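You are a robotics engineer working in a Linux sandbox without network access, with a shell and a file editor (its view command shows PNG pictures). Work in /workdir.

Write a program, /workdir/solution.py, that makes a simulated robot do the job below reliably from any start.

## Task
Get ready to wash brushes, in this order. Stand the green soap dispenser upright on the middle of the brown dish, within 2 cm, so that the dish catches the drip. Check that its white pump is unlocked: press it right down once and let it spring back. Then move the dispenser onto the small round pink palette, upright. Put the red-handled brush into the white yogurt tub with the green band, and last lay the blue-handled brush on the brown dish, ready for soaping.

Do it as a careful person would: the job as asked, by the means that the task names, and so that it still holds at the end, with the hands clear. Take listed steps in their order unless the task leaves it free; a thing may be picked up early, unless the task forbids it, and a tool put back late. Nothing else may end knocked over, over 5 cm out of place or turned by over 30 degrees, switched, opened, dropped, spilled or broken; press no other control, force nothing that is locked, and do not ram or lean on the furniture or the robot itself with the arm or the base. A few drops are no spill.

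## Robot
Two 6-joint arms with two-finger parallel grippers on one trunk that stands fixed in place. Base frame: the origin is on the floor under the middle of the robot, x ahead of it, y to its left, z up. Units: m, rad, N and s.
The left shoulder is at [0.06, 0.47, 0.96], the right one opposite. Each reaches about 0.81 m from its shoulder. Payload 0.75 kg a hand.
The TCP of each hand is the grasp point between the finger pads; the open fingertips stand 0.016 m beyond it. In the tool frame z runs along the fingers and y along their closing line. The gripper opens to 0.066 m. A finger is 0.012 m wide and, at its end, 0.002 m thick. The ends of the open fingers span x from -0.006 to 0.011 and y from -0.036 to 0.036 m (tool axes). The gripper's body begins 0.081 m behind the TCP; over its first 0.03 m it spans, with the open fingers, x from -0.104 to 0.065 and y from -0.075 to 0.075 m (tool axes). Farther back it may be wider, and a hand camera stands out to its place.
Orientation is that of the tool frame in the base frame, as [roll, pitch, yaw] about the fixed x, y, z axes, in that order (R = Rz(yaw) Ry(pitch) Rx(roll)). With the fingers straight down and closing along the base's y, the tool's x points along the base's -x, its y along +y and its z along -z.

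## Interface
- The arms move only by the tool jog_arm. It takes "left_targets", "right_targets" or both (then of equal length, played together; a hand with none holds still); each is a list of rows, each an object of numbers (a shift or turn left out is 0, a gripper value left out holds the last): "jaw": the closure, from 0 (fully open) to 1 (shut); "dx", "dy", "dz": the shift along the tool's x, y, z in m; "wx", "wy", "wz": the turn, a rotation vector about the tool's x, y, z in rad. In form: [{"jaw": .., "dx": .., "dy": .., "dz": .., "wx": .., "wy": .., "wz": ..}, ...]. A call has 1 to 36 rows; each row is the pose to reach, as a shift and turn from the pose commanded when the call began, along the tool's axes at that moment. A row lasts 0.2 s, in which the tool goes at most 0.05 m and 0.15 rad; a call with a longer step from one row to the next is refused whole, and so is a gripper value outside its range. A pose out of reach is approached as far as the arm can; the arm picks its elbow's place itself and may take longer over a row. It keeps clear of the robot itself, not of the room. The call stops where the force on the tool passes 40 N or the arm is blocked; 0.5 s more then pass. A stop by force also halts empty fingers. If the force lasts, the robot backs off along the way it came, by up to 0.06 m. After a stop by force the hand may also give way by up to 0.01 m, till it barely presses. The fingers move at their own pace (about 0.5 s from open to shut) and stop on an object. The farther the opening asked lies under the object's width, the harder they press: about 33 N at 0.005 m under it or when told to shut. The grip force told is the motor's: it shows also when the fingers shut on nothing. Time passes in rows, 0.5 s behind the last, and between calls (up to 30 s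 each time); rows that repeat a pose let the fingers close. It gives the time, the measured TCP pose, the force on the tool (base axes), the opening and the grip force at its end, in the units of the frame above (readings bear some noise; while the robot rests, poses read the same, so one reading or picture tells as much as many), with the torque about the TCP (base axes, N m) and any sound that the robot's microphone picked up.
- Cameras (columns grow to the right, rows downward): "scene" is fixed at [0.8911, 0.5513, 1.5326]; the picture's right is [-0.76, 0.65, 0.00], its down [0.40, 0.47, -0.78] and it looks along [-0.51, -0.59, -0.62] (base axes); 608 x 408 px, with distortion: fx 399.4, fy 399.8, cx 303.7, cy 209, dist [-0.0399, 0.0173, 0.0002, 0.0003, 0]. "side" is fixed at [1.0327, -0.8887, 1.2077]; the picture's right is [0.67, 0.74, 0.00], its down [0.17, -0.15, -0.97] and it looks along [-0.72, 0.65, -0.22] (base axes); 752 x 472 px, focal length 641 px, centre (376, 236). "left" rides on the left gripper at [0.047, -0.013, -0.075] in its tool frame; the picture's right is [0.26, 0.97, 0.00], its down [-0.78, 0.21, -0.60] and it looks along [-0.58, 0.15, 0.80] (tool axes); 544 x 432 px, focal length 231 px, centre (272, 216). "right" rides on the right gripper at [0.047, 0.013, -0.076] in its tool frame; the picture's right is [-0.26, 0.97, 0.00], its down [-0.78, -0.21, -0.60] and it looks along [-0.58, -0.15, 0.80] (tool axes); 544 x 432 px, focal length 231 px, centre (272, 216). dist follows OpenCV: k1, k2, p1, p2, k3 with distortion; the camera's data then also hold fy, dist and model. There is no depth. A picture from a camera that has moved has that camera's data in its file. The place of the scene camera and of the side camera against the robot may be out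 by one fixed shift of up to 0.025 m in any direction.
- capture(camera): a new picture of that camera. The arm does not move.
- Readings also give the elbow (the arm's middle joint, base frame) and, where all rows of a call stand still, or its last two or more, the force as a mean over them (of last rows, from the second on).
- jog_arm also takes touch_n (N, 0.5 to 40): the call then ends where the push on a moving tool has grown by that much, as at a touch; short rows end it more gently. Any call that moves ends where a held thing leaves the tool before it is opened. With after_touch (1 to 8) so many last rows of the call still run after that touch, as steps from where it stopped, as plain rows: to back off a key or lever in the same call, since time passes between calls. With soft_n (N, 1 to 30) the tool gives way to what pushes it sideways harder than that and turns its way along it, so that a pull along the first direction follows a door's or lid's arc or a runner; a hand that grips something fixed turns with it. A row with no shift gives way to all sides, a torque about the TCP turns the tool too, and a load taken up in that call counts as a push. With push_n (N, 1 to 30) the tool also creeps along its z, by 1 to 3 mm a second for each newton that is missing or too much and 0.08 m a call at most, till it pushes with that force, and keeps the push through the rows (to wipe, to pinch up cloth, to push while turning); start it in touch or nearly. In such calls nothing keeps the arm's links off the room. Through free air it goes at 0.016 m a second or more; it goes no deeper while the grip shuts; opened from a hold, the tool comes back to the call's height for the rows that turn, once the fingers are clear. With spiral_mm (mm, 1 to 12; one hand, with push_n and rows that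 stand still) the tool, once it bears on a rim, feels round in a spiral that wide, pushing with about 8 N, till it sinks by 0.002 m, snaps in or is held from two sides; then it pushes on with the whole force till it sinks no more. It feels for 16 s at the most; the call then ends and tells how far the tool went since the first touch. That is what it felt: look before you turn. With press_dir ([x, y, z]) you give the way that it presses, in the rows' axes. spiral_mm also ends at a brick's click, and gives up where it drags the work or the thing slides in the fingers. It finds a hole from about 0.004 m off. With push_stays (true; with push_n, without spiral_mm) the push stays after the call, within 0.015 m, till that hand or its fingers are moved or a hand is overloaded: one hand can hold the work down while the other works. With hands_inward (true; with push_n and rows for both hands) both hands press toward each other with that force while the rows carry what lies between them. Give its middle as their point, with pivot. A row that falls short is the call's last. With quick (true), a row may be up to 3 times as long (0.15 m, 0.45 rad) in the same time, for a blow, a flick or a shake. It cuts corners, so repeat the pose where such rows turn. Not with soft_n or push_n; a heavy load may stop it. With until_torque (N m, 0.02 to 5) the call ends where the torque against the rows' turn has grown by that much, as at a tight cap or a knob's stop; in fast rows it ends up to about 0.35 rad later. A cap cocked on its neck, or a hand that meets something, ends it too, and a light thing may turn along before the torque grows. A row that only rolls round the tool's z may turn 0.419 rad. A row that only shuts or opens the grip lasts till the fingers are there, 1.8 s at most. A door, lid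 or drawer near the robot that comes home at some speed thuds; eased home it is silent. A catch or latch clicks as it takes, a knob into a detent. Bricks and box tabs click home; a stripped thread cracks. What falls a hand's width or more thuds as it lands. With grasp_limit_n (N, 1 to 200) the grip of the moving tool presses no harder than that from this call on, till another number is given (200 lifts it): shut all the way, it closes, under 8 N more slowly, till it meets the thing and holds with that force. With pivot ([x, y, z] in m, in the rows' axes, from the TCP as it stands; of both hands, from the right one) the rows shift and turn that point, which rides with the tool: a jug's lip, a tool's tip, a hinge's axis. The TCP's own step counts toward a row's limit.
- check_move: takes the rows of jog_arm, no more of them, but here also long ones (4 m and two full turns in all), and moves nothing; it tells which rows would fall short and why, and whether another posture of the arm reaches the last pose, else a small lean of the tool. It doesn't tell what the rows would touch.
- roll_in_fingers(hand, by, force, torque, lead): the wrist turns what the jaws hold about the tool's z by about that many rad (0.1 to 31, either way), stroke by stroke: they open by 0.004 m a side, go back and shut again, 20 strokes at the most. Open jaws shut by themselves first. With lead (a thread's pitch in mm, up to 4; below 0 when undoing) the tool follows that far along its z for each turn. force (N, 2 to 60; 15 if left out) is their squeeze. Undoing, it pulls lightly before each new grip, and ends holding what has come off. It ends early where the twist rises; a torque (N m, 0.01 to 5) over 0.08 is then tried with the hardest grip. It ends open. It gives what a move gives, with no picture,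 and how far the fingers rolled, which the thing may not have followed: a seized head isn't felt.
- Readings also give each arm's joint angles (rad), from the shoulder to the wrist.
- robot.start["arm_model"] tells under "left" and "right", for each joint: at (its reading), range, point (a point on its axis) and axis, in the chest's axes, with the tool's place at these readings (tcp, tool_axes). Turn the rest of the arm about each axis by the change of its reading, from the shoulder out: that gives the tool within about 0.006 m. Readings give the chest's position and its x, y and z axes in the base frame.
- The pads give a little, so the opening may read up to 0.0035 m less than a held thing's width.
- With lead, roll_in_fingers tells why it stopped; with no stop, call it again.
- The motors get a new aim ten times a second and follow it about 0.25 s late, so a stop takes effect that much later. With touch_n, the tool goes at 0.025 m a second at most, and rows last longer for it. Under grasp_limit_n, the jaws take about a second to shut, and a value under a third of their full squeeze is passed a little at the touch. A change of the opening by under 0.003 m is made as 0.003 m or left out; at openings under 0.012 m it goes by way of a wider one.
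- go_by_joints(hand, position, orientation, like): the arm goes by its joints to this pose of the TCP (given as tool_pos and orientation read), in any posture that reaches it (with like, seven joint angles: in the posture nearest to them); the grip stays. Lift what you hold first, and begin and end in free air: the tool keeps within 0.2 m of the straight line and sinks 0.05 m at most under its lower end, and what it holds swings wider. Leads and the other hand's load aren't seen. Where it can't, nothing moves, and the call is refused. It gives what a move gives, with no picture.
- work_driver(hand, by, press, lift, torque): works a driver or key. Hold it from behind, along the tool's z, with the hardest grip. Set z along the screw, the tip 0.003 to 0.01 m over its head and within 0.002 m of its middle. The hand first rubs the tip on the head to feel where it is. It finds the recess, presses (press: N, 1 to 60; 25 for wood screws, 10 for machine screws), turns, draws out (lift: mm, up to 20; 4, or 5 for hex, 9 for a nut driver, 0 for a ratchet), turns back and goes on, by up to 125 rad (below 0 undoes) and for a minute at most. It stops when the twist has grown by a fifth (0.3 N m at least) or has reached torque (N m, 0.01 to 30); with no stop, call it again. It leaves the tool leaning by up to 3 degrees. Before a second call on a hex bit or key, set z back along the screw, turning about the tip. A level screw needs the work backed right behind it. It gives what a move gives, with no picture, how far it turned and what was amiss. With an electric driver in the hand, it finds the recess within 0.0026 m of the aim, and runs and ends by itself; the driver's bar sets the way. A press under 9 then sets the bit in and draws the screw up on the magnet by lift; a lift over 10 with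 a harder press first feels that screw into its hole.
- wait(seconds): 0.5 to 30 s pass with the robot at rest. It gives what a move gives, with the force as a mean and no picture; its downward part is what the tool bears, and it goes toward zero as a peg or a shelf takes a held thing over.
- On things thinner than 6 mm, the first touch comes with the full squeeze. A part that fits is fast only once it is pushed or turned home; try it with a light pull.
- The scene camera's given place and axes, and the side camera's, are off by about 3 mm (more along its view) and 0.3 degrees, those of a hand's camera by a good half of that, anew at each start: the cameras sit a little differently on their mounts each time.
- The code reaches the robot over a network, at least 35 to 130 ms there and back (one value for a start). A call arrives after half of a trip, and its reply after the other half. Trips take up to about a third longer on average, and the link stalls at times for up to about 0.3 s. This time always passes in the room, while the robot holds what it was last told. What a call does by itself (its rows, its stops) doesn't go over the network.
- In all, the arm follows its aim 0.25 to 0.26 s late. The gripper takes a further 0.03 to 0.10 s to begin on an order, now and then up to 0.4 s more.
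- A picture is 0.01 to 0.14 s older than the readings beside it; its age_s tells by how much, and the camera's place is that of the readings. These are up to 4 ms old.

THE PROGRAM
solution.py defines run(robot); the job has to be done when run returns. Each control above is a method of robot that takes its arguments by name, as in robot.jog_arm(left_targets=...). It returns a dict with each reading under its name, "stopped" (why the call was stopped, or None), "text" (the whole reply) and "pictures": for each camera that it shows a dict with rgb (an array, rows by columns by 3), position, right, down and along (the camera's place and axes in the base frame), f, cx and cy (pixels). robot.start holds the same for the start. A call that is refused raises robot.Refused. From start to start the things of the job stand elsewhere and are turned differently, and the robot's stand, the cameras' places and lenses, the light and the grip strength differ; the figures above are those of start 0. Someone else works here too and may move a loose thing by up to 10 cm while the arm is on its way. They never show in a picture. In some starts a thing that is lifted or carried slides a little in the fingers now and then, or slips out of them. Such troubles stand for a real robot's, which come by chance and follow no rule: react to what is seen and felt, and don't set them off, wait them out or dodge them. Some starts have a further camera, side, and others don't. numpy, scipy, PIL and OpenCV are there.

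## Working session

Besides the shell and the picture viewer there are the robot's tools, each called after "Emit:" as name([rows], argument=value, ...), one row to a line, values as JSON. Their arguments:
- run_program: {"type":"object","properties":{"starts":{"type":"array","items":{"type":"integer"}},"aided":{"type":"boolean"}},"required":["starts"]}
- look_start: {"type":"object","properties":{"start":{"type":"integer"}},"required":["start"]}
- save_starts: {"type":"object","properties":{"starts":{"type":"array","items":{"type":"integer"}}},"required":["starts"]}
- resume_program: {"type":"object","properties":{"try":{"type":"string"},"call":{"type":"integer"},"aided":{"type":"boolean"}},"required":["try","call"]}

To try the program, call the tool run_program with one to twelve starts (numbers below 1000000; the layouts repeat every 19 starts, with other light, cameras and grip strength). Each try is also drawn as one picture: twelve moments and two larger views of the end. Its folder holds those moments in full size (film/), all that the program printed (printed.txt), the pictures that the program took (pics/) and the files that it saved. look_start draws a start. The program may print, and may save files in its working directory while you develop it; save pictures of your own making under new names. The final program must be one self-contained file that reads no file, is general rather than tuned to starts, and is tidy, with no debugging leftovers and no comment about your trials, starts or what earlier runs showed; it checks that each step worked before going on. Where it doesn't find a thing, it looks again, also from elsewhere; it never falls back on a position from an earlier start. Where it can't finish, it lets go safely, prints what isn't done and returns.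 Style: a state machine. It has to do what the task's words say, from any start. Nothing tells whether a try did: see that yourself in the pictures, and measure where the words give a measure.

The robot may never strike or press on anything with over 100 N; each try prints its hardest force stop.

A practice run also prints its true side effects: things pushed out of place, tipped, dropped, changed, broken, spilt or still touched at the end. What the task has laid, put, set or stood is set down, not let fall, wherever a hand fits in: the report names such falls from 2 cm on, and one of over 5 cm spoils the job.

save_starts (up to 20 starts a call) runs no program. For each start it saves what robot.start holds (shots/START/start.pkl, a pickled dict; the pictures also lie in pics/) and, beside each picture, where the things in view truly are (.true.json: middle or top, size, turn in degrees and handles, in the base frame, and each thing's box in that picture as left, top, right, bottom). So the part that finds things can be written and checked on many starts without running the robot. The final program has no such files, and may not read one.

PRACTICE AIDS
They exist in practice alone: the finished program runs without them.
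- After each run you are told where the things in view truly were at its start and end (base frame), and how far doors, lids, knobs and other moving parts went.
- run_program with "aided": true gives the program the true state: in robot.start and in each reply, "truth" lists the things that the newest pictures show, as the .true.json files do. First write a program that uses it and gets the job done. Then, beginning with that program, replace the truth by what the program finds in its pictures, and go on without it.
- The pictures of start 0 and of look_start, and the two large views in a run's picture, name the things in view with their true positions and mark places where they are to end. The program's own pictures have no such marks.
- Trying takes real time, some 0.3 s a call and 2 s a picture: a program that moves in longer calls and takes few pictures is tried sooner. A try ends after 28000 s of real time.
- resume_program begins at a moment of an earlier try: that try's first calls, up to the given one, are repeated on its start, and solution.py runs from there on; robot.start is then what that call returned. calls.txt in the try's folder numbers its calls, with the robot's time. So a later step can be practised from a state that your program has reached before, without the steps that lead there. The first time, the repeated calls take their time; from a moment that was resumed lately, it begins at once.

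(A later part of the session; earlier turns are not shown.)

```bash
cd /workdir/dev; python sm.py 016 | grep -v PRINT; python mkset.py 016 > /dev/null; echo; awk '($1>=124 && $1<=146)' ../runs/016_start2/notes.txt | grep -v "find \(red\|blue\|yog\|brown\)\|move l" | cut -c1-160|head -30; echo; awk '($1>=28 && $1<=40)' ../runs/016_start9/notes.txt | grep -v "find \(red\|blue\|yog\|brown\|pink\)\|move l" | cut -c1-160 | head -16; echo;  awk '($1>=161 && $1<=210)' ../runs/016_start11/notes.txt | grep -v "find \(soap\|blue\|yog\|brown\|pink\)\|move r\|STATE" | cut -c1-150 | head -28
```

```text
016_start2 RtcR?RtcasRtcas|Rp|RtcR?G wall=443,256MB so0.69 yo0.74 br0.84 pi0.97 re0.98 bl1.01
    21:blueERR8@1.05 35:soap~0.02 35:soap~0.02 35:soap~0.02 40:blueERR8@1.04 45:blueERR8@1.05 56:blueERR8@1.08 56:soapERR12@0.80 71:blueERR7@1.07 80:blueERR8@1.06 91:blueERR8@1.07 96:blueERR8@1.05 114:blueERR8@1.05 118:brownERR7@0.96 118:blueERR8@1.06 133:soapERR156@1.06 133:pink~0.00 133:pink~0.00 138:soapERR156@0.73 138:pink~0.00 
    125    TEXT heard: thud, thud
016_start8 RtcR?Rtcacas|Lp|RtcR?Rtcas|LtcR?LtcasLtcasLtcas|LtcR?Ltcas|k wall=792,238MB so0.70 yo0.71 br0.86 pi0.62 re0.81 bl0.86
    177:red~0.00 199:red~0.00 215:brown~0.41 259:redERR8@1.10 271:redERR12@1.09
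    146    TEXT heard: thud
016_start9 RtcR?G wall=228,239MB so0.69 yo0.87 br1.10 pi1.03 re1.10 bl0.85
    35:soap~0.00 35:soap~0.00 35:soap~0.00 40:soap~0.00 40:blue~-0.01 40:soap~0.00 40:soap~0.00 45:soap~0.00 45:soap~0.00 45:soap~0.00 50:soap~0.02 50:soap~0.02 50:soap~0.02 57:soap~0.00 57:soap~0.00 57:soap~0.00 62:soap~0.00 62:soap~0.00 62:soap~0.00 67:soap~0.00 67:soap~0.00 67:soap~0.00
016_start11 RtcR?Rtcas|Lp|RtcR?RtR?Rtcas|LtcR?LtR?LtR?LtR?LtR?LtR?LtR?LtR?G wall=852,248MB so0.70 yo0.68 br0.65 pi0.71 bl0.95 re0.69
    17:red~0.00 40:soap~0.00 50:soap~0.45 101:soap~0.62 112:brown~0.55 117:soap~0.52 117:brown~0.52 125:brown~0.53 129:brown~0.47 172:redERR10@0.69 176:red~0.00 188:redERR8@0.70 192:red~0.00 208:red~0.00 224:red~0.00 236:red~0.00 236:blueERR10@0.95 247:red~0.00 258:red~0.00
016_start15 RtcR?RtcasRtcas|Rp|RtcR?RtRtcas|LtR?LtcasLtcR?R?R?R?R?R?RG wall=749,250MB so0.67 yo0.96 br0.91 pi0.75 re0.87 bl0.96
    43:soap~0.53 130:soap~0.00 130:soap~0.00 130:soap~0.00 135:soap~0.40 135:soap~0.40 135:soap~0.40 152:soap~0.58 178:redERR17@1.06 210:red~0.00
    222    TEXT heard: thud
016_start16 RtcR?Rtcas|Lp|RtcR?R?R?R?R?R?R?R?G wall=359,227MB so0.68 yo0.85 br0.66 pi0.97 re1.04 bl0.94
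    21:brown~0.59 43:soap~0.58

124     move r (448.1 -213.3 935.1) miss (0.0 -0.3 0.5 -4.7 -9.4 3.0) F [13.7, 4.0, -10.8] load 3.0 w 0.0295
125    TEXT heard: thud, thud
125 PRINT Setback: TEST drop at 0.057.
125 STATE RECOVER t=209 cpu=37 wall=340
126     grip r 0.0659 0.0 (447.6 -213.4 938.3) [ 0.16  0.61  1.71  1.46  1.21 -2.22]
127     move r (449.3 -279.6 963.0) miss (0.9 -0.4 0.7 -5.7 -1.9 0.4) F [-1.5, 1.4, -9.3] load 0.0 w 0.0659
127 STATE SEARCH t=213 cpu=37 wall=346
130     move r (360.6 -159.9 1078.5) miss (0.6 0.1 -1.5 -4.5 3.2 -3.1) F [-13.1, -14.3, -11.1] load 0.0 w 0.0659
133   find soap dispenser 1.06  (434.5 -123.0 805.0) yaw 178 tilt 90.0 err (-155.5 -10.0 -50.0) tyaw -25.0 ttilt 0
133   find pink palette 0.00 UNSEEN (400.0 -247.1 786.0) yaw 7 tilt 0.0 err (-2.0 -3.1 0.0) tyaw 27.0 ttilt 0
133   find pink palette 0.00 UNSEEN (400.0 -247.1 786.0) yaw 7 tilt 0.0 err (-2.0 -3.1 0.0) tyaw 27.0 ttilt 0
135     move r (499.3 -230.5 1068.8) miss (-0.7 -0.5 -1.2 -2.6 2.8 1.3) F [-18.4, -8.4, -8.2] load 0.0 w 0.0659
138   find soap dispenser 0.73  (433.7 -123.7 805.0) yaw 177 tilt 90.0 err (-156.3 -10.7 -50.0) tyaw -25.0 ttilt 0
138   find pink palette 0.00 UNSEEN (400.0 -247.1 786.0) yaw 7 tilt 0.0 err (-2.0 -3.1 0.0) tyaw 27.0 ttilt 0
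138   find pink palette 0.00 UNSEEN (400.0 -247.1 786.0) yaw 7 tilt 0.0 err (-2.0 -3.1 0.0) tyaw 27.0 ttilt 0
140     move r (399.9 -379.5 1060.4) miss (-0.1 0.5 0.4 5.5 -0.8 2.9) F [14.6, 1.9, 6.5] load 0.0 w 0.0659
143   find soap dispenser 0.70  (433.3 -124.3 805.0) yaw 178 tilt 90.0 err (-156.7 -11.3 -50.0) tyaw -25.0 ttilt 0
143   find pink palette 0.00 UNSEEN (400.0 -247.1 786.0) yaw 7 tilt 0.0 err (-2.0 -3.1 0.0) tyaw 27.0 ttilt 0
143   find pink palette 0.00 UNSEEN (400.0 -247.1 786.0) yaw 7 tilt 0.0 err (-2.0 -3.1 0.0) tyaw 27.0 ttilt 0
144     move r (330.4 -179.5 1038.9) miss (0.4 0.5 -1.1 -0.5 5.0 2.3) F [-7.3, -12.6, -5.8] load 0.0 w 0.0659

28 PRINT Setback: TEST drop at 0.058.
28 STATE RECOVER t=63 cpu=23 wall=111
29     grip r 0.0661 0.0 (480.9 -66.7 951.4) [ 1.01  0.74  1.41 -1.53  0.91  2.05]
30     move r (414.7 -70.4 974.4) miss (-0.8 -0.7 -1.6 0.4 2.3 1.3) F [9.0, 16.3, -4.8] load 0.0 w 0.0661
30 STATE SEARCH t=66 cpu=23 wall=118
31     move r (358.6 -160.2 1080.4) miss (-1.4 -0.2 0.4 1.8 -2.3 -2.3) F [-1.5, -1.2, -9.0] load 0.0 w 0.0661
33     TRUE soap dispenser [0.547, -0.262, 0.819] -163.0 90 [0.777, 0.86] None
35   find soap dispenser 0.00 UNSEEN (480.6 -67.2 848.5) yaw -73 tilt 0.0 err (-66.4 194.8 29.5) tyaw -163.0 ttilt 90
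35   find soap dispenser 0.00 UNSEEN (480.6 -67.2 848.5) yaw -73 tilt 0.0 err (-66.4 194.8 29.5) tyaw -163.0 ttilt 90
35   find soap dispenser 0.00 UNSEEN (480.6 -67.2 848.5) yaw -73 tilt 0.0 err (-66.4 194.8 29.5) tyaw -163.0 ttilt 90
37     move r (500.5 -230.3 1069.8) miss (0.5 -0.3 -0.2 -4.1 0.3 -1.4) F [-18.7, -8.9, -8.9] load 0.0 w 0.0661
40   find soap dispenser 0.00 UNSEEN (480.6 -67.2 848.5) yaw -73 tilt 0.0 err (-66.4 194.8 29.5) tyaw -163.0 ttilt 90
40   find soap dispenser 0.00 UNSEEN (480.6 -67.2 848.5) yaw -73 tilt 0.0 err (-66.4 194.8 29.5) tyaw -163.0 ttilt 90
40   find soap dispenser 0.00 UNSEEN (480.6 -67.2 848.5) yaw -73 tilt 0.0 err (-66.4 194.8 29.5) tyaw -163.0 ttilt 90

161 PRINT Setback: TEST drop at 0.105.
162     grip l 0.0355 0.1 (567.0 162.2 948.1) [-0.77  0.74  1.29  1.2   0.82 -1.28]
163     move l (507.0 152.8 983.9) miss (-1.2 -0.4 -1.2 -8.4 1.2 1.0) F [12.3, -12.4, -3.5] load 0.0 w 0.0355
164     move l (359.9 160.4 1080.1) miss (-0.1 0.4 0.1 4.7 1.4 0.3) F [-1.6, 0.7, -8.4] load 0.0 w 0.0655
166     TRUE wash brush [0.589, 0.157, 0.79] 127.0 90 [0.774, 0.807] None
168   find red brush 0.90  (592.0 157.8 786.0) yaw 126 tilt 0.0 err (3.0 0.8 -4.0) tyaw 127.0 ttilt 90
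168   plan left grasp (70.7 -0.0 14.4) [-0.56  0.   -0.83] goal (460.0 160.0 786.0) [-0.36  0.85  1.44 -0.78  0.46  1.22] [-0.98  1.17  0.78  0.51  1.
170     move l (528.2 246.7 858.5) miss (0.7 -0.0 0.0 -0.1 1.8 -4.4) F [4.2, -1.5, 5.3] load 0.0 w 0.0655
172   find red brush 0.69  (597.7 147.0 788.3) yaw 127 tilt 2.7 err (8.7 -10.0 -1.7) tyaw 127.0 ttilt 90
173     move l (549.2 211.5 821.4) miss (-0.9 1.0 -0.0 2.2 1.2 -0.4) F [-13.7, 6.0, 4.2] load 0.0 w 0.0355
174     move l (555.2 203.6 805.4) miss (-0.6 0.6 -0.6 3.8 0.3 -1.6) F [-13.8, 6.2, 5.4] load 0.0 w 0.0355
176   find red brush 0.00 UNSEEN (597.7 147.0 788.3) yaw 127 tilt 2.7 err (8.7 -10.0 -1.7) tyaw 127.0 ttilt 90
177     grip l 0.0109 32.9 (556.1 202.7 805.9) [-0.4   0.86  1.36 -0.58  0.51  0.99]
177 PRINT Setback: the fingers missed the red brush.
178     grip l 0.0359 0.1 (556.0 202.5 805.9) [-0.4   0.86  1.36 -0.59  0.51  1.  ]
179     move l (534.3 232.8 863.6) miss (0.4 1.2 -2.0 2.3 4.9 1.2) F [13.1, -6.7, -6.0] load 0.0 w 0.0359
180     move l (360.5 159.9 1079.4) miss (0.5 -0.1 -0.6 -0.1 -3.6 -1.7) F [0.9, -0.5, -7.0] load 0.0 w 0.0659
184   find red brush 0.86  (594.5 154.0 786.0) yaw 126 tilt 0.0 err (5.5 -2.0 -4.0) tyaw 127.0 ttilt 90
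184   plan left grasp (70.7 -0.0 14.4) [-0.56  0.   -0.83] goal (460.0 160.0 786.0) [-0.37  0.85  1.42 -0.76  0.47  1.2 ] [-0.98  1.17  0.78  0.51  1.
186     move l (529.4 243.3 858.7) miss (-0.8 0.3 0.3 0.2 -1.9 -0.7) F [3.6, -0.7, 4.9] load 0.0 w 0.0659
188   find red brush 0.70  (597.2 147.7 788.3) yaw 127 tilt 2.9 err (8.2 -8.3 -1.7) tyaw 127.0 ttilt 90
189     move l (550.2 211.7 820.7) miss (0.3 0.5 -1.0 1.6 -2.0 -1.5) F [-14.3, 6.7, 3.2] load 0.0 w 0.0359
190     move l (555.1 202.6 806.1) miss (-0.4 -1.1 -0.2 -4.0 3.5 3.7) F [-10.6, 5.2, 4.9] load 0.0 w 0.0359
192   find red brush 0.00 UNSEEN (597.2 147.7 788.3) yaw 127 tilt 2.9 err (8.2 -8.3 -1.7) tyaw 127.0 ttilt 90
193     grip l 0.0109 32.7 (556.3 202.5 805.6) [-0.4   0.86  1.36 -0.57  0.51  0.98]
193 PRINT Setback: the fingers missed the red brush.
194     grip l 0.0359 0.0 (556.1 202.0 805.7) [-0.4   0.86  1.36 -0.58  0.51  0.98]
195     move l (534.5 230.2 865.7) miss (0.4 -0.8 0.1 0.1 1.0 -0.6) F [15.0, -5.7, -6.5] load 0.0 w 0.0359
```

View /workdir/runs/016_start2/film.png

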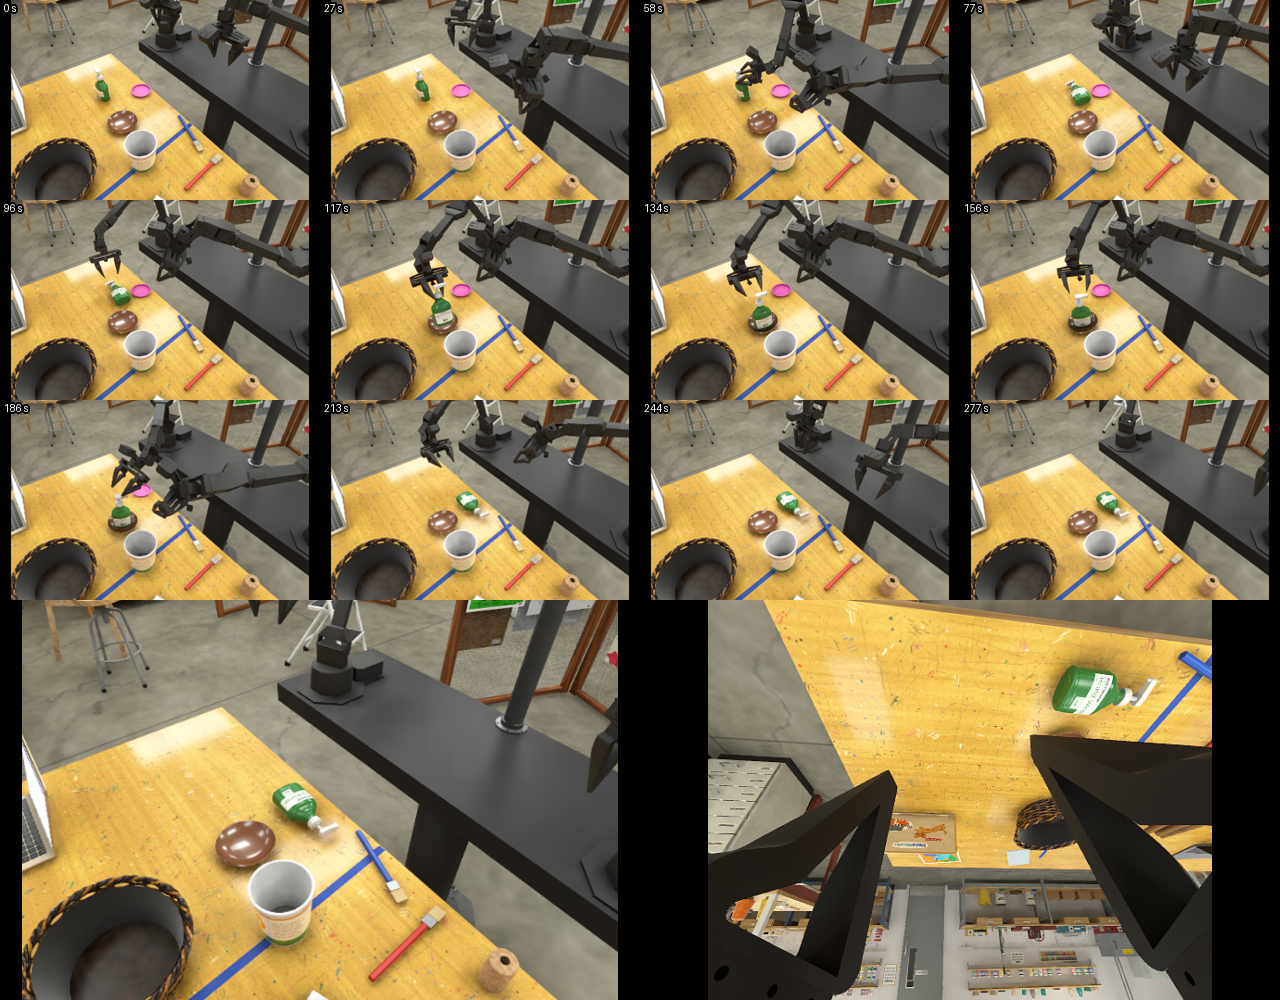

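```bash
cd /workdir/dev; ls -la . parts; cat build.sh; wc -l parts/*
```

```text
.:
total 35440
drwxr-xr-x 7 agent agent     4096 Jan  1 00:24 .
drwxr-xr-x 9 agent agent     4096 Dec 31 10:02 ..
-rw-r--r-- 1 agent agent     1971 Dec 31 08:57 an1.py
-rw-r--r-- 1 agent agent     1526 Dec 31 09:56 an10.py
-rw-r--r-- 1 agent agent     1544 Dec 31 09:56 an11.py
-rw-r--r-- 1 agent agent      839 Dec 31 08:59 an2.py
-rw-r--r-- 1 agent agent     1373 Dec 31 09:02 an3.py
-rw-r--r-- 1 agent agent      676 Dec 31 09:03 an4.py
-rw-r--r-- 1 agent agent     1509 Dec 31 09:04 an5.py
-rw-r--r-- 1 agent agent      926 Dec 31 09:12 an6.py
-rw-r--r-- 1 agent agent     1250 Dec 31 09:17 an7.py
-rw-r--r-- 1 agent agent      804 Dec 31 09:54 an8.py
-rw-r--r-- 1 agent agent      515 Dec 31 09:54 an9.py
-rw-r--r-- 1 agent agent     2163 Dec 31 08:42 base0.py
-rwxr-xr-x 1 agent agent      204 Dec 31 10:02 build.sh
-rw-r--r-- 1 agent agent      425 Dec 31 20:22 c2.py
-rw-r--r-- 1 agent agent      566 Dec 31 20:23 c3.py
-rw-r--r-- 1 agent agent     1139 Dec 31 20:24 c4.py
-rw-r--r-- 1 agent agent      726 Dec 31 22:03 c5.py
-rw-r--r-- 1 agent agent      986 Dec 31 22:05 c6.py
-rw-r--r-- 1 agent agent      402 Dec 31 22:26 c7.py
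-rw-r--r-- 1 agent agent      796 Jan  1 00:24 c8.py
-rw-r--r-- 1 agent agent     1199 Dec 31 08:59 cam0.py
-rw-r--r-- 1 agent agent      952 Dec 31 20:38 cl.py
drwxr-xr-x 2 agent agent     4096 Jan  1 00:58 data
-rw-r--r-- 1 agent agent     4154 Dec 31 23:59 dbg.py
-rw-r--r-- 1 agent agent     1063 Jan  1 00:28 drop.py
-rw-r--r-- 1 agent agent      989 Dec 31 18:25 e1.py
-rw-r--r-- 1 agent agent      983 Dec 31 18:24 e2.py
-rw-r--r-- 1 agent agent     1542 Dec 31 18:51 e3.py
-rw-r--r-- 1 agent agent      849 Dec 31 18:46 e4.py
-rw-r--r-- 1 agent agent      585 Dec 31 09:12 ed.py
-rw-r--r-- 1 agent agent 26997181 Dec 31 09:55 g6.pkl
-rw-r--r-- 1 agent agent     8259 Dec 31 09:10 gt3.pkl
-rw-r--r-- 1 agent agent     3631 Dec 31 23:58 lib.py
-rw-r--r-- 1 agent agent    23339 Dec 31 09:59 m1.py
-rw-r--r-- 1 agent agent      714 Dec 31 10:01 m2.py
-rw-r--r-- 1 agent agent    10341 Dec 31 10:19 m3.py
-rw-r--r-- 1 agent agent  8970841 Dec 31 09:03 map0.pkl
-rw-r--r-- 1 agent agent     2045 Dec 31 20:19 mkset.py
-rw-r--r-- 1 agent agent      628 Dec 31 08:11 mont.py
-rw-r--r-- 1 agent agent     1422 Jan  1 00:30 o1
-rw-r--r-- 1 agent agent    19640 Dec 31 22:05 o1.npy
-rw-r--r-- 1 agent agent     1479 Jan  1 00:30 o2
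drwxr-xr-x 2 agent agent     4096 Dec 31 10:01 parts
drwxr-xr-x 2 agent agent     4096 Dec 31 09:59 parts_old
drwxr-xr-x 2 agent agent     4096 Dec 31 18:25 parts_v1
drwxr-xr-x 2 agent agent     4096 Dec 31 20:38 parts_v2
-rw-r--r-- 1 agent agent      627 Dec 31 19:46 pr.py
-rw-r--r-- 1 agent agent     3370 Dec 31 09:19 shape.py
-rw-r--r-- 1 agent agent     1202 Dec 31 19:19 sm.py
-rw-r--r-- 1 agent agent      512 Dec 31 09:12 t2.py
-rw-r--r-- 1 agent agent      827 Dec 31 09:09 t3.py
-rw-r--r-- 1 agent agent     2707 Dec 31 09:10 t4.py
-rw-r--r-- 1 agent agent     1176 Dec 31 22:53 t_adj.py
-rw-r--r-- 1 agent agent     1113 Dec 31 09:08 t_cal.py
-rw-r--r-- 1 agent agent     1151 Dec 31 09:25 t_det.py
-rw-r--r-- 1 agent agent      730 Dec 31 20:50 t_lie.py
-rw-r--r-- 1 agent agent     1602 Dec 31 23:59 t_mem.py
-rw-r--r-- 1 agent agent     3046 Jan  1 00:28 t_plan.py
-rw-r--r-- 1 agent agent     3733 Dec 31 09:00 tmap.py
-rwxr-xr-x 1 agent agent      267 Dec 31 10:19 tp.sh
-rw-r--r-- 1 agent agent     1982 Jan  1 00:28 x.py
-rw-r--r-- 1 agent agent      107 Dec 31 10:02 x1.py
-rw-r--r-- 1 agent agent      545 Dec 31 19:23 x2.py

parts:
total 104
drwxr-xr-x 2 agent agent  4096 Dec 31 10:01 .
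drwxr-xr-x 7 agent agent  4096 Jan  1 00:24 ..
-rw-r--r-- 1 agent agent  9550 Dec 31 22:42 p1_geom.py
-rw-r--r-- 1 agent agent 14832 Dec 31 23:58 p2_view.py
-rw-r--r-- 1 agent agent  8125 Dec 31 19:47 p3_arm.py
-rw-r--r-- 1 agent agent 24163 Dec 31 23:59 p4_things.py
-rw-r--r-- 1 agent agent 15547 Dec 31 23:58 p5_plan.py
-rw-r--r-- 1 agent agent 18902 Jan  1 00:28 p6_job.py
#!/bin/sh
cd /workdir/dev; if [ "$1" = final ]; then cat parts/p*.py > ../solution.py; else cat parts/p*.py dbg.py $1 > ../solution.py; fi; python -m py_compile ../solution.py; wc -l ../solution.py; date
  239 parts/p1_geom.py
  270 parts/p2_view.py
  165 parts/p3_arm.py
  449 parts/p4_things.py
  263 parts/p5_plan.py
  410 parts/p6_job.py
 1796 total
```

```bash
cd /workdir/dev; cat parts/p1_geom.py parts/p2*.py
```

```text
"""Get ready to wash brushes.

The arms and cameras are first calibrated against the speckles of the table top. A state machine then
looks at the things, plans each move with models of them and of the arms, and checks each step's result.
Poses are 4x4 matrices in the base frame; units are m, rad and N.
"""
import collections
import contextlib
import enum
import functools
import itertools

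import cv2
import numpy as np
from scipy import ndimage
from scipy.spatial.distance import cdist
from scipy.spatial.transform import Rotation

HANDS = ('left', 'right')
OTHER = {'left': 'right', 'right': 'left'}
TABLE_Z = 0.78                                  # nominal: the calibration takes up the difference
AREA = (0.2, 1.0, -0.65, 0.65)                  # x and y limits of the part of the table that is looked at
CELL = 0.01                                     # maps of the table have one entry for each of CELLS
CELLS = np.moveaxis(np.mgrid[AREA[0]:AREA[1]:CELL, AREA[2]:AREA[3]:CELL, TABLE_Z:TABLE_Z + 1][..., 0], 0, -1)
UP = np.array([0.0, 0.0, 1.0])
DEG = np.pi / 180


class Setback(Exception):
    """A step did not work; it can be tried again after a new look."""


class ForceStop(Setback):
    """A move was stopped by the force reading."""


# ---------------------------------------------------------------- geometry

def rot_x(a):
    c, s = np.cos(a), np.sin(a)
    return np.array([[1, 0, 0], [0, c, -s], [0, s, c]])


def rot_y(a):
    c, s = np.cos(a), np.sin(a)
    return np.array([[c, 0, s], [0, 1, 0], [-s, 0, c]])


def rot_z(a):
    c, s = np.cos(a), np.sin(a)
    return np.array([[c, -s, 0], [s, c, 0], [0, 0, 1]])


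def rot_of(vector):
    return cv2.Rodrigues(np.array(vector, float))[0]


def vector_of(rotation):
    return cv2.Rodrigues(np.ascontiguousarray(rotation))[0].ravel()


def pose(rotation=np.eye(3), place=(0, 0, 0)):
    out = np.eye(4)
    out[:3, :3], out[:3, 3] = rotation, place
    return out


def inverse(frame):
    return pose(frame[:3, :3].T, -frame[:3, :3].T @ frame[:3, 3])


def apply(frame, points):
    return np.asarray(points) @ frame[:3, :3].T + frame[:3, 3]


def shifted(frame, shift):
    return pose(frame[:3, :3], frame[:3, 3] + shift)


def nudged(frame, step):
    """The frame after a shift and a turn about its own origin, both in base axes."""
    return pose(rot_of(step[3:]) @ frame[:3, :3], frame[:3, 3] + step[:3])


def gap(start, end):
    """The step that nudges one frame onto another."""
    return np.concatenate([end[:3, 3] - start[:3, 3], vector_of(end[:3, :3] @ start[:3, :3].T)])


def norm(vectors):
    return np.linalg.norm(vectors, axis=-1)


def heading(vector):
    return np.arctan2(vector[1], vector[0])


def apart(start, end, lever):
    """How far two frames differ, a turn counting by what it moves at the end of a lever."""
    return norm(gap(start, end) * np.repeat([1, lever], 3))


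def around(count):
    return np.linspace(0, 2 * np.pi, count, endpoint=False)


def ramp(value, zero, one):
    return np.clip((value - zero) / (one - zero), 0, 1)


def look_up(grid, points):
    """The entries of a flat or solid map of the table at points."""
    index = np.round((points - CELLS[0, 0]) / CELL).astype(int)[..., :grid.ndim]
    return grid[tuple(np.moveaxis(np.clip(index, 0, np.array(grid.shape) - 1), -1, 0))]


def pointing(yaw, pitch, roll=0.0):
    """Tool axes with the fingers toward yaw and pitched down, the hand camera on the under side."""
    return rot_z(yaw) @ rot_y(np.pi / 2 + pitch) @ rot_z(roll)


# ---------------------------------------------------------------- kinematics

class Kinematics:
    """One arm. Its joints: waist, upper arm from upright, elbow bend, forearm roll, wrist bend, wrist roll."""

    LOW = np.array([-3.0, -1.55, 0.12, -2.95, 0.12, -3.02])
    HIGH = np.array([3.0, 1.385, 2.8, 2.95, 2.16, 3.02])
    # Expected size of the errors: joint zeros, sag under the links' weight, shoulder place, camera mount.
    ERROR_SIZE = np.array([0.035] * 6 + [0.002] * 3 + [0.004] * 3 + [0.002] * 3 + [0.003] * 3)

    def __init__(self, model, chest):
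        points = np.array(model['point'])
        self.shoulder = points[1] + chest
        self.upper, self.fore = norm(points[3] - points[1]), norm(points[5] - points[3])
        self.hand = norm(np.array(model['tcp']) - points[5])
        self.errors = np.zeros(len(self.ERROR_SIZE))

    def chain(self, q):
        """Elbow, wrist and tool frame of an ideal arm."""
        waist = rot_z(q[0])
        forearm = waist @ rot_y(q[1] + q[2])
        elbow = self.shoulder + self.upper * waist @ [np.sin(q[1]), 0, np.cos(q[1])]
        wrist = elbow + self.fore * forearm[:, 2]
        axes = forearm @ rot_z(q[3]) @ rot_y(q[4]) @ rot_z(q[5])
        return elbow, wrist, pose(axes, wrist + self.hand * axes[:, 2])

    def ideal_joints(self, tool, flipped=False):
        """Joints of an ideal arm for a tool frame; the elbow is straight where it is out of reach."""
        wrist = tool[:3, 3] - self.hand * tool[:3, 2] - self.shoulder
        waist = heading(wrist)
        bend = np.arccos(min(1, (wrist @ wrist - self.upper ** 2 - self.fore ** 2) / (2 * self.upper * self.fore)))
        lean = (np.arctan2(np.hypot(wrist[0], wrist[1]), wrist[2])
                - np.arctan2(self.fore * np.sin(bend), self.upper + self.fore * np.cos(bend)))
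        rest = (rot_z(waist) @ rot_y(lean + bend)).T @ tool[:3, :3]
        sign = -1 if flipped else 1
        return np.array([waist, lean, bend, heading(sign * rest[:, 2]), sign * np.arccos(min(1, rest[2, 2])),
                         np.arctan2(sign * rest[2, 1], -sign * rest[2, 0])])

    @staticmethod
    def loads(q):
        """Rough torques of the links' weight on shoulder, elbow and wrist."""
        s, c = np.sin(q[1] + q[2]), np.cos(q[1] + q[2])
        elbow = 4.2 * s + 0.9 * (s * np.cos(q[4]) + c * np.cos(q[3]) * np.sin(q[4]))
        return elbow + 7.0 * np.sin(q[1]), elbow, 0.9 * (s * np.cos(q[3]) * np.cos(q[4]) + c * np.sin(q[4]))

    def _joint_errors(self, q, errors):
        out = errors[:6].copy()
        out[[1, 2, 4]] += errors[6:9] * self.loads(q)
        return out

    def tool(self, q, errors=None):
        """Where the tool truly is when the joints read q."""
        errors = self.errors if errors is None else errors
        return shifted(self.chain(q + self._joint_errors(q, errors))[2], errors[9:12])

    def joints(self, tool):
        """The joint readings that truly bring the tool to this frame."""
        q = self.ideal_joints(shifted(tool, -self.errors[9:12]))
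        return q - self._joint_errors(q - self.errors[:6], self.errors) if q[2] > 0 else q

    def margins(self, q):
        """How far each joint is inside its usable range."""
        return np.minimum(q - self.LOW, self.HIGH - q)

    def track(self, tools, reserve=0.0):
        """The joints for a row of tool frames, or None if the arm cannot pass smoothly through them."""
        path = []
        for tool in tools:
            q = self.joints(tool)
            if (self.margins(q) < (reserve if path else -0.1)).any() or path and np.abs(q - path[-1]).max() > 0.5:
                return None
            path.append(q)

    def line(self, start, end, reserve=0.0):
        step, count = gap(start, end), int(apart(start, end, 0.2) / 0.02) + 2
        return self.track((nudged(start, step * share) for share in np.linspace(0, 1, count)), reserve)

    def levers(self, q):
        """How fast the tool rises as each joint turns."""
        return (np.array([self.chain(q + d)[2][2, 3] for d in np.eye(6) * 1e-4]) - self.chain(q)[2][2, 3]) / 1e-4

    def body(self, q, width):
        """Spheres (x, y, z, radius) that enclose the arm and its hand."""
        tool, hand = self.tool(q), hand_spheres(round(width, 3))
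        elbow, wrist, _ = self.chain(q + self.errors[:6])
        links = np.vstack([np.linspace(wrist, elbow, 8), np.linspace(elbow, self.shoulder, 6)[1:-1]])
        return np.vstack([np.c_[apply(tool, hand[:, :3]), hand[:, 3]], np.c_[links, np.full(len(links), 0.05)]])


OPENING = 0.066
CAMERA = np.array([0.047, 0, -0.075])
FINGERTIP = np.array([0.008, 0, 0.016])         # the corner on the camera's side, in tool axes
FINGER_END = (-0.006, 0.011)                    # the span of a fingertip in x, at its widest
# Sections of a finger from its root to its tip: z, least x, greatest x, thickness.
FINGER = np.array([(-.081, -.03, .026, .04), (-.055, -.031, .024, .03), (-.03, -.024, .018, .02), (.016, -.006, .007, .002)])


def finger_points(side, width, levels):
    sections = np.transpose([np.interp(levels, FINGER[:, 0], column) for column in FINGER.T])
    return np.array([(x, side * (width / 2 + y), z) for z, least, greatest, thickness in sections
                     for x in (least, greatest) for y in (0, thickness)])


@functools.lru_cache(None)
def hand_spheres(width):
    fingers = np.vstack([finger_points(side, width, np.linspace(-0.07, FINGERTIP[2], 9)) for side in (1, -1)])
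    rail = [(x, y, -.101, .026) for x in (-.018, .018) for y in np.linspace(-.056, .056, 5)]
    rest = [(0, 0, -.145, .052), (0, 0, -.175, .05), (-.075, 0, -.115, .041), (.05, .013, -.086, .021), (.05, -.013, -.086, .021)]
    return np.vstack([np.c_[fingers, np.full(len(fingers), 0.002)], rail, rest])


def off_table(tool, width):
    """A tool frame, raised if its fingertips would bear on the table."""
    lowest = apply(tool, hand_spheres(width)[:, :3])[:, 2].min()
    return shifted(tool, max(0, TABLE_Z + 0.0005 - lowest) * UP)


# ---------------------------------------------------------------- pictures

def colour_maps(rgb):
    """For each colour of interest, how well each pixel matches it (0 to 255)."""
    hue, sat, val = cv2.split(cv2.cvtColor(rgb / np.float32(255), cv2.COLOR_RGB2HSV))

    def tint(low, high, soft):
        return ramp(np.abs((hue - (low + high) / 2 + 180) % 360 - 180), (high - low) / 2 + soft, (high - low) / 2)

    lit = ramp(val, 0.10, 0.18)
    wood = tint(36, 60, 5) * ramp(sat, 0.15, 0.28) * ramp(val, 0.25, 0.38)
    table_hue = min(47, np.median(np.r_[hue[(wood > 0.5) & (val < 0.96)], 42]))
    maps = {
        'green': tint(90, 165, 20) * ramp(sat, 0.25, 0.42) * lit,
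        'olive': tint(62, 165, 10) * ramp(sat, 0.25, 0.42) * ramp(val, 0.70, 0.58) * lit,
        'pink': tint(295, 345, 10) * ramp(sat, 0.15, 0.30) * ramp(val, 0.25, 0.35),
        'red': tint(-12, 10, 9) * ramp(sat, 0.42, 0.58) * ramp(val, 0.25, 0.35),
        'blue': tint(205, 240, 15) * ramp(sat, 0.25, 0.42) * ramp(val, 0.18, 0.28),
        'brown': tint(3, 26, 7) * ramp(sat, 0.12, 0.22) * ramp(sat, 0.82, 0.70) * ramp(val, 0.18, 0.28),
        'umber': tint(3, 42, 8) * ramp(sat, 0.32, 0.44) * ramp(val, 0.42, 0.34) * lit,
        'white': ramp(sat, 0.30, 0.18) * ramp(val, 0.30, 0.42),
        'grey': ramp(sat, 0.30, 0.18),
        'wood': wood,
        'table': wood * tint(float(table_hue) - 3, 70, 4),
        'dull': ramp(val, 0.75, 0.62) * ramp(sat, 0.42, 0.32),
        'robot': ramp(val, 0.40, 0.30) * ramp(sat * val, 0.12, 0.07),
    }
    return {colour: cv2.convertScaleAbs(match, alpha=255) for colour, match in maps.items()}


class View:
    """A picture and the camera's pose for it (axes: right, down, along)."""

    def __init__(self, camera, picture, arm=None):
        self.camera, self.q = camera, arm and arm.q
        self.rgb = cv2.GaussianBlur(np.asarray(picture['rgb'], np.float32), (0, 0), 0.6)
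        self.colours = colour_maps(self.rgb)
        self.focal = np.array([picture['f'], picture.get('fy', picture['f'])])
        self.centre = np.array([picture['cx'], picture['cy']]) - 0.5
        self.distortion = np.array(picture.get('dist', np.zeros(5)), float)
        axes = np.column_stack([picture['right'], picture['down'], picture['along']])
        self.frame = pose(Rotation.from_matrix(axes).as_matrix(), picture['position'])
        self.mount = inverse(arm.read_tool()) @ self.frame if arm else self.frame
        for side in (1, -1) if arm else ():
            finger = apply(arm.read_tool(), finger_points(side, arm.width, FINGER[:, 0]))
            cv2.fillConvexPoly(self.colours['robot'], cv2.convexHull(self.project(finger).astype(np.int32)), 255)
        self.bare = self._bare_table()

    def mask_arms(self, bodies):
        """Count what is dull and grey within the arms' spheres as robot, too."""
        cover = np.zeros_like(self.colours['robot'])
        for *centre, radius in np.vstack(bodies):
            depth = (centre - self.frame[:3, 3]) @ self.frame[:3, 2]
            if depth > radius + 0.03:
                cv2.circle(cover, self.project(centre).astype(int).tolist(), int(1.2 * radius * self.focal[0] / depth), 1, -1)
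        self.colours['robot'] = np.maximum(self.colours['robot'], cover * self.colours['dull'])

    def _distort(self, x, y):
        k1, k2, p1, p2, k3 = self.distortion
        r = np.minimum(x * x + y * y, 3.0)
        gain = 1 + r * (k1 + r * (k2 + r * k3))
        return np.stack([x * gain + 2 * p1 * x * y + p2 * (r + 2 * x * x),
                         y * gain + 2 * p2 * x * y + p1 * (r + 2 * y * y)], -1)

    def project(self, points):
        local = (points - self.frame[:3, 3]) @ self.frame[:3, :3]
        flat = np.clip(local[..., :2] / np.maximum(local[..., 2:], 1e-4), -8, 8)
        if self.distortion.any():
            flat = self._distort(flat[..., 0], flat[..., 1])
        return flat * self.focal + self.centre

    def rays(self, pixels):
        """Directions of pixels in the camera's own axes."""
        seen = flat = (pixels - self.centre) / self.focal
        for _ in range(6):
            flat = flat + seen - self._distort(flat[..., 0], flat[..., 1])
        return np.concatenate([flat, np.ones_like(flat[..., :1])], -1)

    def at_height(self, rays, z):
        directions = rays @ self.frame[:3, :3].T
        return self.frame[:3, 3] + directions * (z - self.frame[2, 3]) / np.minimum(directions[..., 2:], -1e-4)

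    def shows(self, pixels):
        rows, columns = self.rgb.shape[:2]
        return ((pixels > 1) & (pixels < [columns - 2, rows - 2])).all(-1)

    @staticmethod
    def sample(image, pixels):
        """The image's values at a two-dimensional array of pixels."""
        return cv2.remap(image, pixels.astype(np.float32), None, cv2.INTER_LINEAR, borderMode=cv2.BORDER_REPLICATE)

    def match(self, colour, pixels):
        """How well pixels match a colour, from 0 to 1."""
        return self.sample(self.colours[colour], pixels) / np.float32(255)

    def _bare_table(self):
        """A mask of the pixels that show the table top, speckles included."""
        bare = cv2.blur(np.minimum(self.colours['table'], ~self.colours['robot']), (5, 5)) > 0.6 * 255
        return cv2.morphologyEx(bare.astype(np.uint8), cv2.MORPH_CLOSE, np.ones((5, 5), np.uint8))

    def archive(self):
        """Keep only what the calibration needs."""
        self.rgb, self.colours = cv2.convertScaleAbs(self.rgb), None


# ---------------------------------------------------------------- calibration

Texture = collections.namedtuple('Texture', 'detail valid frame')


class Calibration:
    """Finds the errors of the arms and cameras that make all pictures of the table top agree."""

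    CELL = 0.002
    PATCH = 14
    MOST_VIEWS = 12
    SCENE_ERROR_SIZE = np.array([0.015] * 3 + [0.004] * 3)
    HEIGHT_ERROR_SIZE = 0.01
    PLAY = np.array([0.0004] * 3 + [0.0007] * 3)        # what the arm's model may miss in a single picture

    def __init__(self, kinematics):
        self.kinematics = kinematics
        self.scene_error = np.zeros(6)
        self.views, self.textures, self.plays, self.ties = [], [], [], []
        x, y = np.meshgrid(np.arange(*AREA[:2], self.CELL), np.arange(*AREA[2:], self.CELL), indexing='ij')
        self.grid = np.dstack([x, y, np.full_like(x, TABLE_Z)])
        size = len(Kinematics.ERROR_SIZE)
        self.slots = {'scene': slice(0, 6), 'left': slice(6, 6 + size), 'right': slice(6 + size, 6 + 2 * size)}
        spread = np.diag(np.r_[self.SCENE_ERROR_SIZE, Kinematics.ERROR_SIZE, Kinematics.ERROR_SIZE] ** 2)
        heights = [2, 6 + 11, 6 + size + 11]
        spread[np.ix_(heights, heights)] += self.HEIGHT_ERROR_SIZE ** 2
        self.prior = np.linalg.inv(spread)

    def _errors(self, camera):
        return self.scene_error if camera == 'scene' else self.kinematics[camera].errors

    def camera_frame(self, view, errors=None):
        errors = self._errors(view.camera) if errors is None else errors
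        if view.camera == 'scene':
            return nudged(view.mount, errors)
        return self.kinematics[view.camera].tool(view.q, errors) @ nudged(view.mount, errors[12:])

    def count(self, camera):
        return sum(view.camera == camera for view in self.views)

    def place(self, view, learn):
        """Set a picture's true pose. Pictures from a new posture of an arm also refine the calibration."""
        same = [old for old in self.views if old.camera == view.camera]
        if same and view.camera == 'scene':
            view.frame = same[0].frame
        elif learn and len(same) < self.MOST_VIEWS and all(np.abs(old.q - view.q).max() > 0.15 for old in same):
            self.add(view)
        else:
            view.frame = self.camera_frame(view)

    def _texture(self, view):
        """The fine pattern of the table from above, where it is valid, and the camera's pose that was used."""
        pixels = view.project(self.grid)
        offset = self.grid - view.frame[:3, 3]
        footprint = (offset @ view.frame[:3, 2]) ** 2 / view.focal[0] / (view.frame[2, 3] - TABLE_Z)
        bare = view.sample(cv2.erode(view.bare, np.ones((5, 5), np.uint8)), pixels) > 0
        valid = (bare & view.shows(pixels) & (footprint < 0.008)).astype(np.float32)
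        image = np.log(view.sample(view.rgb + np.float32(40), pixels)) * valid[..., None]
        fine, coarse = (cv2.GaussianBlur(image, (0, 0), s) / (cv2.GaussianBlur(valid, (0, 0), s)[..., None] + 1e-4)
                        for s in (0.7, 3.0))
        detail = (fine - coarse) * valid[..., None]
        power, axes = np.linalg.eigh(detail.reshape(-1, 3).T @ detail.reshape(-1, 3) / (valid.sum() + 1))
        detail = detail @ (axes / np.sqrt(power + 0.02 * power.max() + 1e-8) @ axes.T)
        return Texture(np.tanh(detail / 2).astype(np.float16), valid > 0, view.frame)

    def _old_texture(self, index):
        if norm(gap(self.textures[index].frame, self.views[index].frame)) > 0.002:
            self.textures[index] = self._texture(self.views[index])
        return self.textures[index]

    def _rays(self, frame, cells):
        """Directions of cells of a texture in the camera's own axes."""
        local = apply(inverse(frame), self.grid[0, 0] + np.c_[cells[:, ::-1] * self.CELL, np.zeros(len(cells))])
        return local / local[:, 2:]

    def _match(self, new, old, reach):
        """Pairs of rays that meet the same spot of the table."""
        half, rim = self.PATCH, self.PATCH + reach
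        cover = np.minimum(*(cv2.blur(np.float32(texture.valid), (2 * half + 1,) * 2) for texture in (new, old)))
        padded = cv2.copyMakeBorder(np.float32(old.detail), rim, rim, rim, rim, cv2.BORDER_CONSTANT)
        energy = np.sqrt(cv2.blur((padded ** 2).sum(2), (2 * half + 1,) * 2) + 0.04) * (2 * half + 1)
        cells = (np.argwhere(cover[half:-half:half, half:-half:half] > 0.65) + 1) * half
        here, there = [], []
        for i, j in cells[::len(cells) // 200 + 1]:
            patch = np.float32(new.detail[i - half:i + half + 1, j - half:j + half + 1])
            score = cv2.matchTemplate(padded[i:i + 2 * rim + 1, j:j + 2 * rim + 1], patch, cv2.TM_CCORR)
            score /= energy[i + half:, j + half:][:2 * reach + 1, :2 * reach + 1] * (np.linalg.norm(patch) + 1e-6)
            a, b = np.unravel_index(score.argmax(), score.shape)
            if score[a, b] > 0.3 and 0 < a < 2 * reach and 0 < b < 2 * reach:
                peak = [0.5 * (s[0] - s[2]) / (s[0] + s[2] - 2 * s[1] - 1e-9)
                        for s in (score[a, b - 1:b + 2], score[a - 1:a + 2, b])]
                here.append((j, i))
                there.append((j + b - reach + peak[0], i + a - reach + peak[1]))
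        if len(here) < 14:
            return None
        here, there = np.float32(here), np.float32(there)
        good = cv2.findHomography(here, there, cv2.RANSAC, 0.7 + reach / 40)[1].ravel() > 0
        if good.sum() < max(14, 0.25 * len(here)):
            return None
        return [self._rays(texture.frame, cells[good]) for texture, cells in ((new, here), (old, there))]

    def add(self, view):
        """Tie a picture to the earlier ones and fit all errors anew. Tells whether it could be tied."""
        view.frame = self.camera_frame(view)
        index, settled = len(self.views), len(self.ties)
        reaches = (45, 6, 4) if self.count(view.camera) == 0 else (20, 4) if self.count(view.camera) < 4 else (5,)
        self.views.append(view)
        self.plays.append(np.zeros(6))
        for reach in reaches:
            texture = self._texture(view)
            overlaps = [(texture.valid & old.valid).sum() for old in self.textures]
            matches = [(k, self._match(texture, self._old_texture(k), reach)) for k in np.argsort(overlaps)[::-1][:4]]
            ties = [(index, rays[0], k, rays[1]) for k, rays in matches if rays]
            if not ties:
                break
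            self.ties[settled:] = ties
            self._solve()
        if ties or index == 0:
            self.textures.append(texture)
            return True
        del self.views[index:], self.plays[index:], self.ties[settled:]
        self._solve()
        view.frame = self.camera_frame(view)
        return False

    def _spots(self, index, rays):
        """Where rays meet the table, how that changes with the camera's pose, and how uncertain it is."""
        view = self.views[index]
        spots = view.at_height(rays, TABLE_Z)
        arm = spots - view.frame[:3, 3]
        flatten = np.eye(3)[:2] - arm[:, :2, None] / arm[:, 2, None, None] * UP
        change = np.concatenate([flatten, np.cross(arm[:, None], flatten)], -1)
        per_pixel = flatten @ view.frame[:3, :2] * (arm @ view.frame[:3, 2] / view.focal[0])[:, None, None]
        return spots[:, :2], change, per_pixel @ per_pixel.transpose(0, 2, 1) * 0.3 ** 2 + np.eye(2) * 0.0002 ** 2

    def _solve(self):
        shared, count = len(self.prior), len(self.views)
        prior = np.diag(np.r_[np.zeros(shared), np.tile(self.PLAY ** -2.0, count)])
        prior[:shared, :shared] = self.prior
        for tolerance in (300, 30, 3, 2):
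            to_poses = np.hstack([np.zeros((6 * count, shared)), np.eye(6 * count)])
            for k, view in enumerate(self.views):
                errors, frame = self._errors(view.camera), self.camera_frame(view)
                to_poses[6 * k:6 * k + 6, self.slots[view.camera]] = np.transpose(
                    [gap(frame, self.camera_frame(view, errors + d)) / 1e-3 for d in np.eye(len(errors)) * 1e-3])
            normal, pull = np.zeros((6 * count, 6 * count)), np.zeros(6 * count)
            for a, rays_a, b, rays_b in self.ties:
                spots_a, change_a, spread_a = self._spots(a, rays_a)
                spots_b, change_b, spread_b = self._spots(b, rays_b)
                whiten = np.linalg.inv(np.linalg.cholesky(spread_a + spread_b))
                miss = (whiten @ (spots_a - spots_b)[..., None])[..., 0]
                weight = (1 + (norm(miss) / tolerance) ** 2) ** -0.5
                rows = (whiten @ np.concatenate([change_a, -change_b], -1) * weight[:, None, None]).reshape(-1, 12)
                at = np.r_[6 * a:6 * a + 6, 6 * b:6 * b + 6]
                normal[np.ix_(at, at)] += rows.T @ rows
                pull[at] += rows.T @ (miss * weight[:, None]).ravel()
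            state = np.concatenate([self._errors(camera) for camera in self.slots] + self.plays)
            state -= np.linalg.solve(to_poses.T @ normal @ to_poses + prior, to_poses.T @ pull + prior @ state)
            for camera, slot in self.slots.items():
                self._errors(camera)[:] = state[slot]
            self.plays = list(state[shared:].reshape(-1, 6))
            for view, play in zip(self.views, self.plays):
                view.frame = nudged(self.camera_frame(view), play)
```

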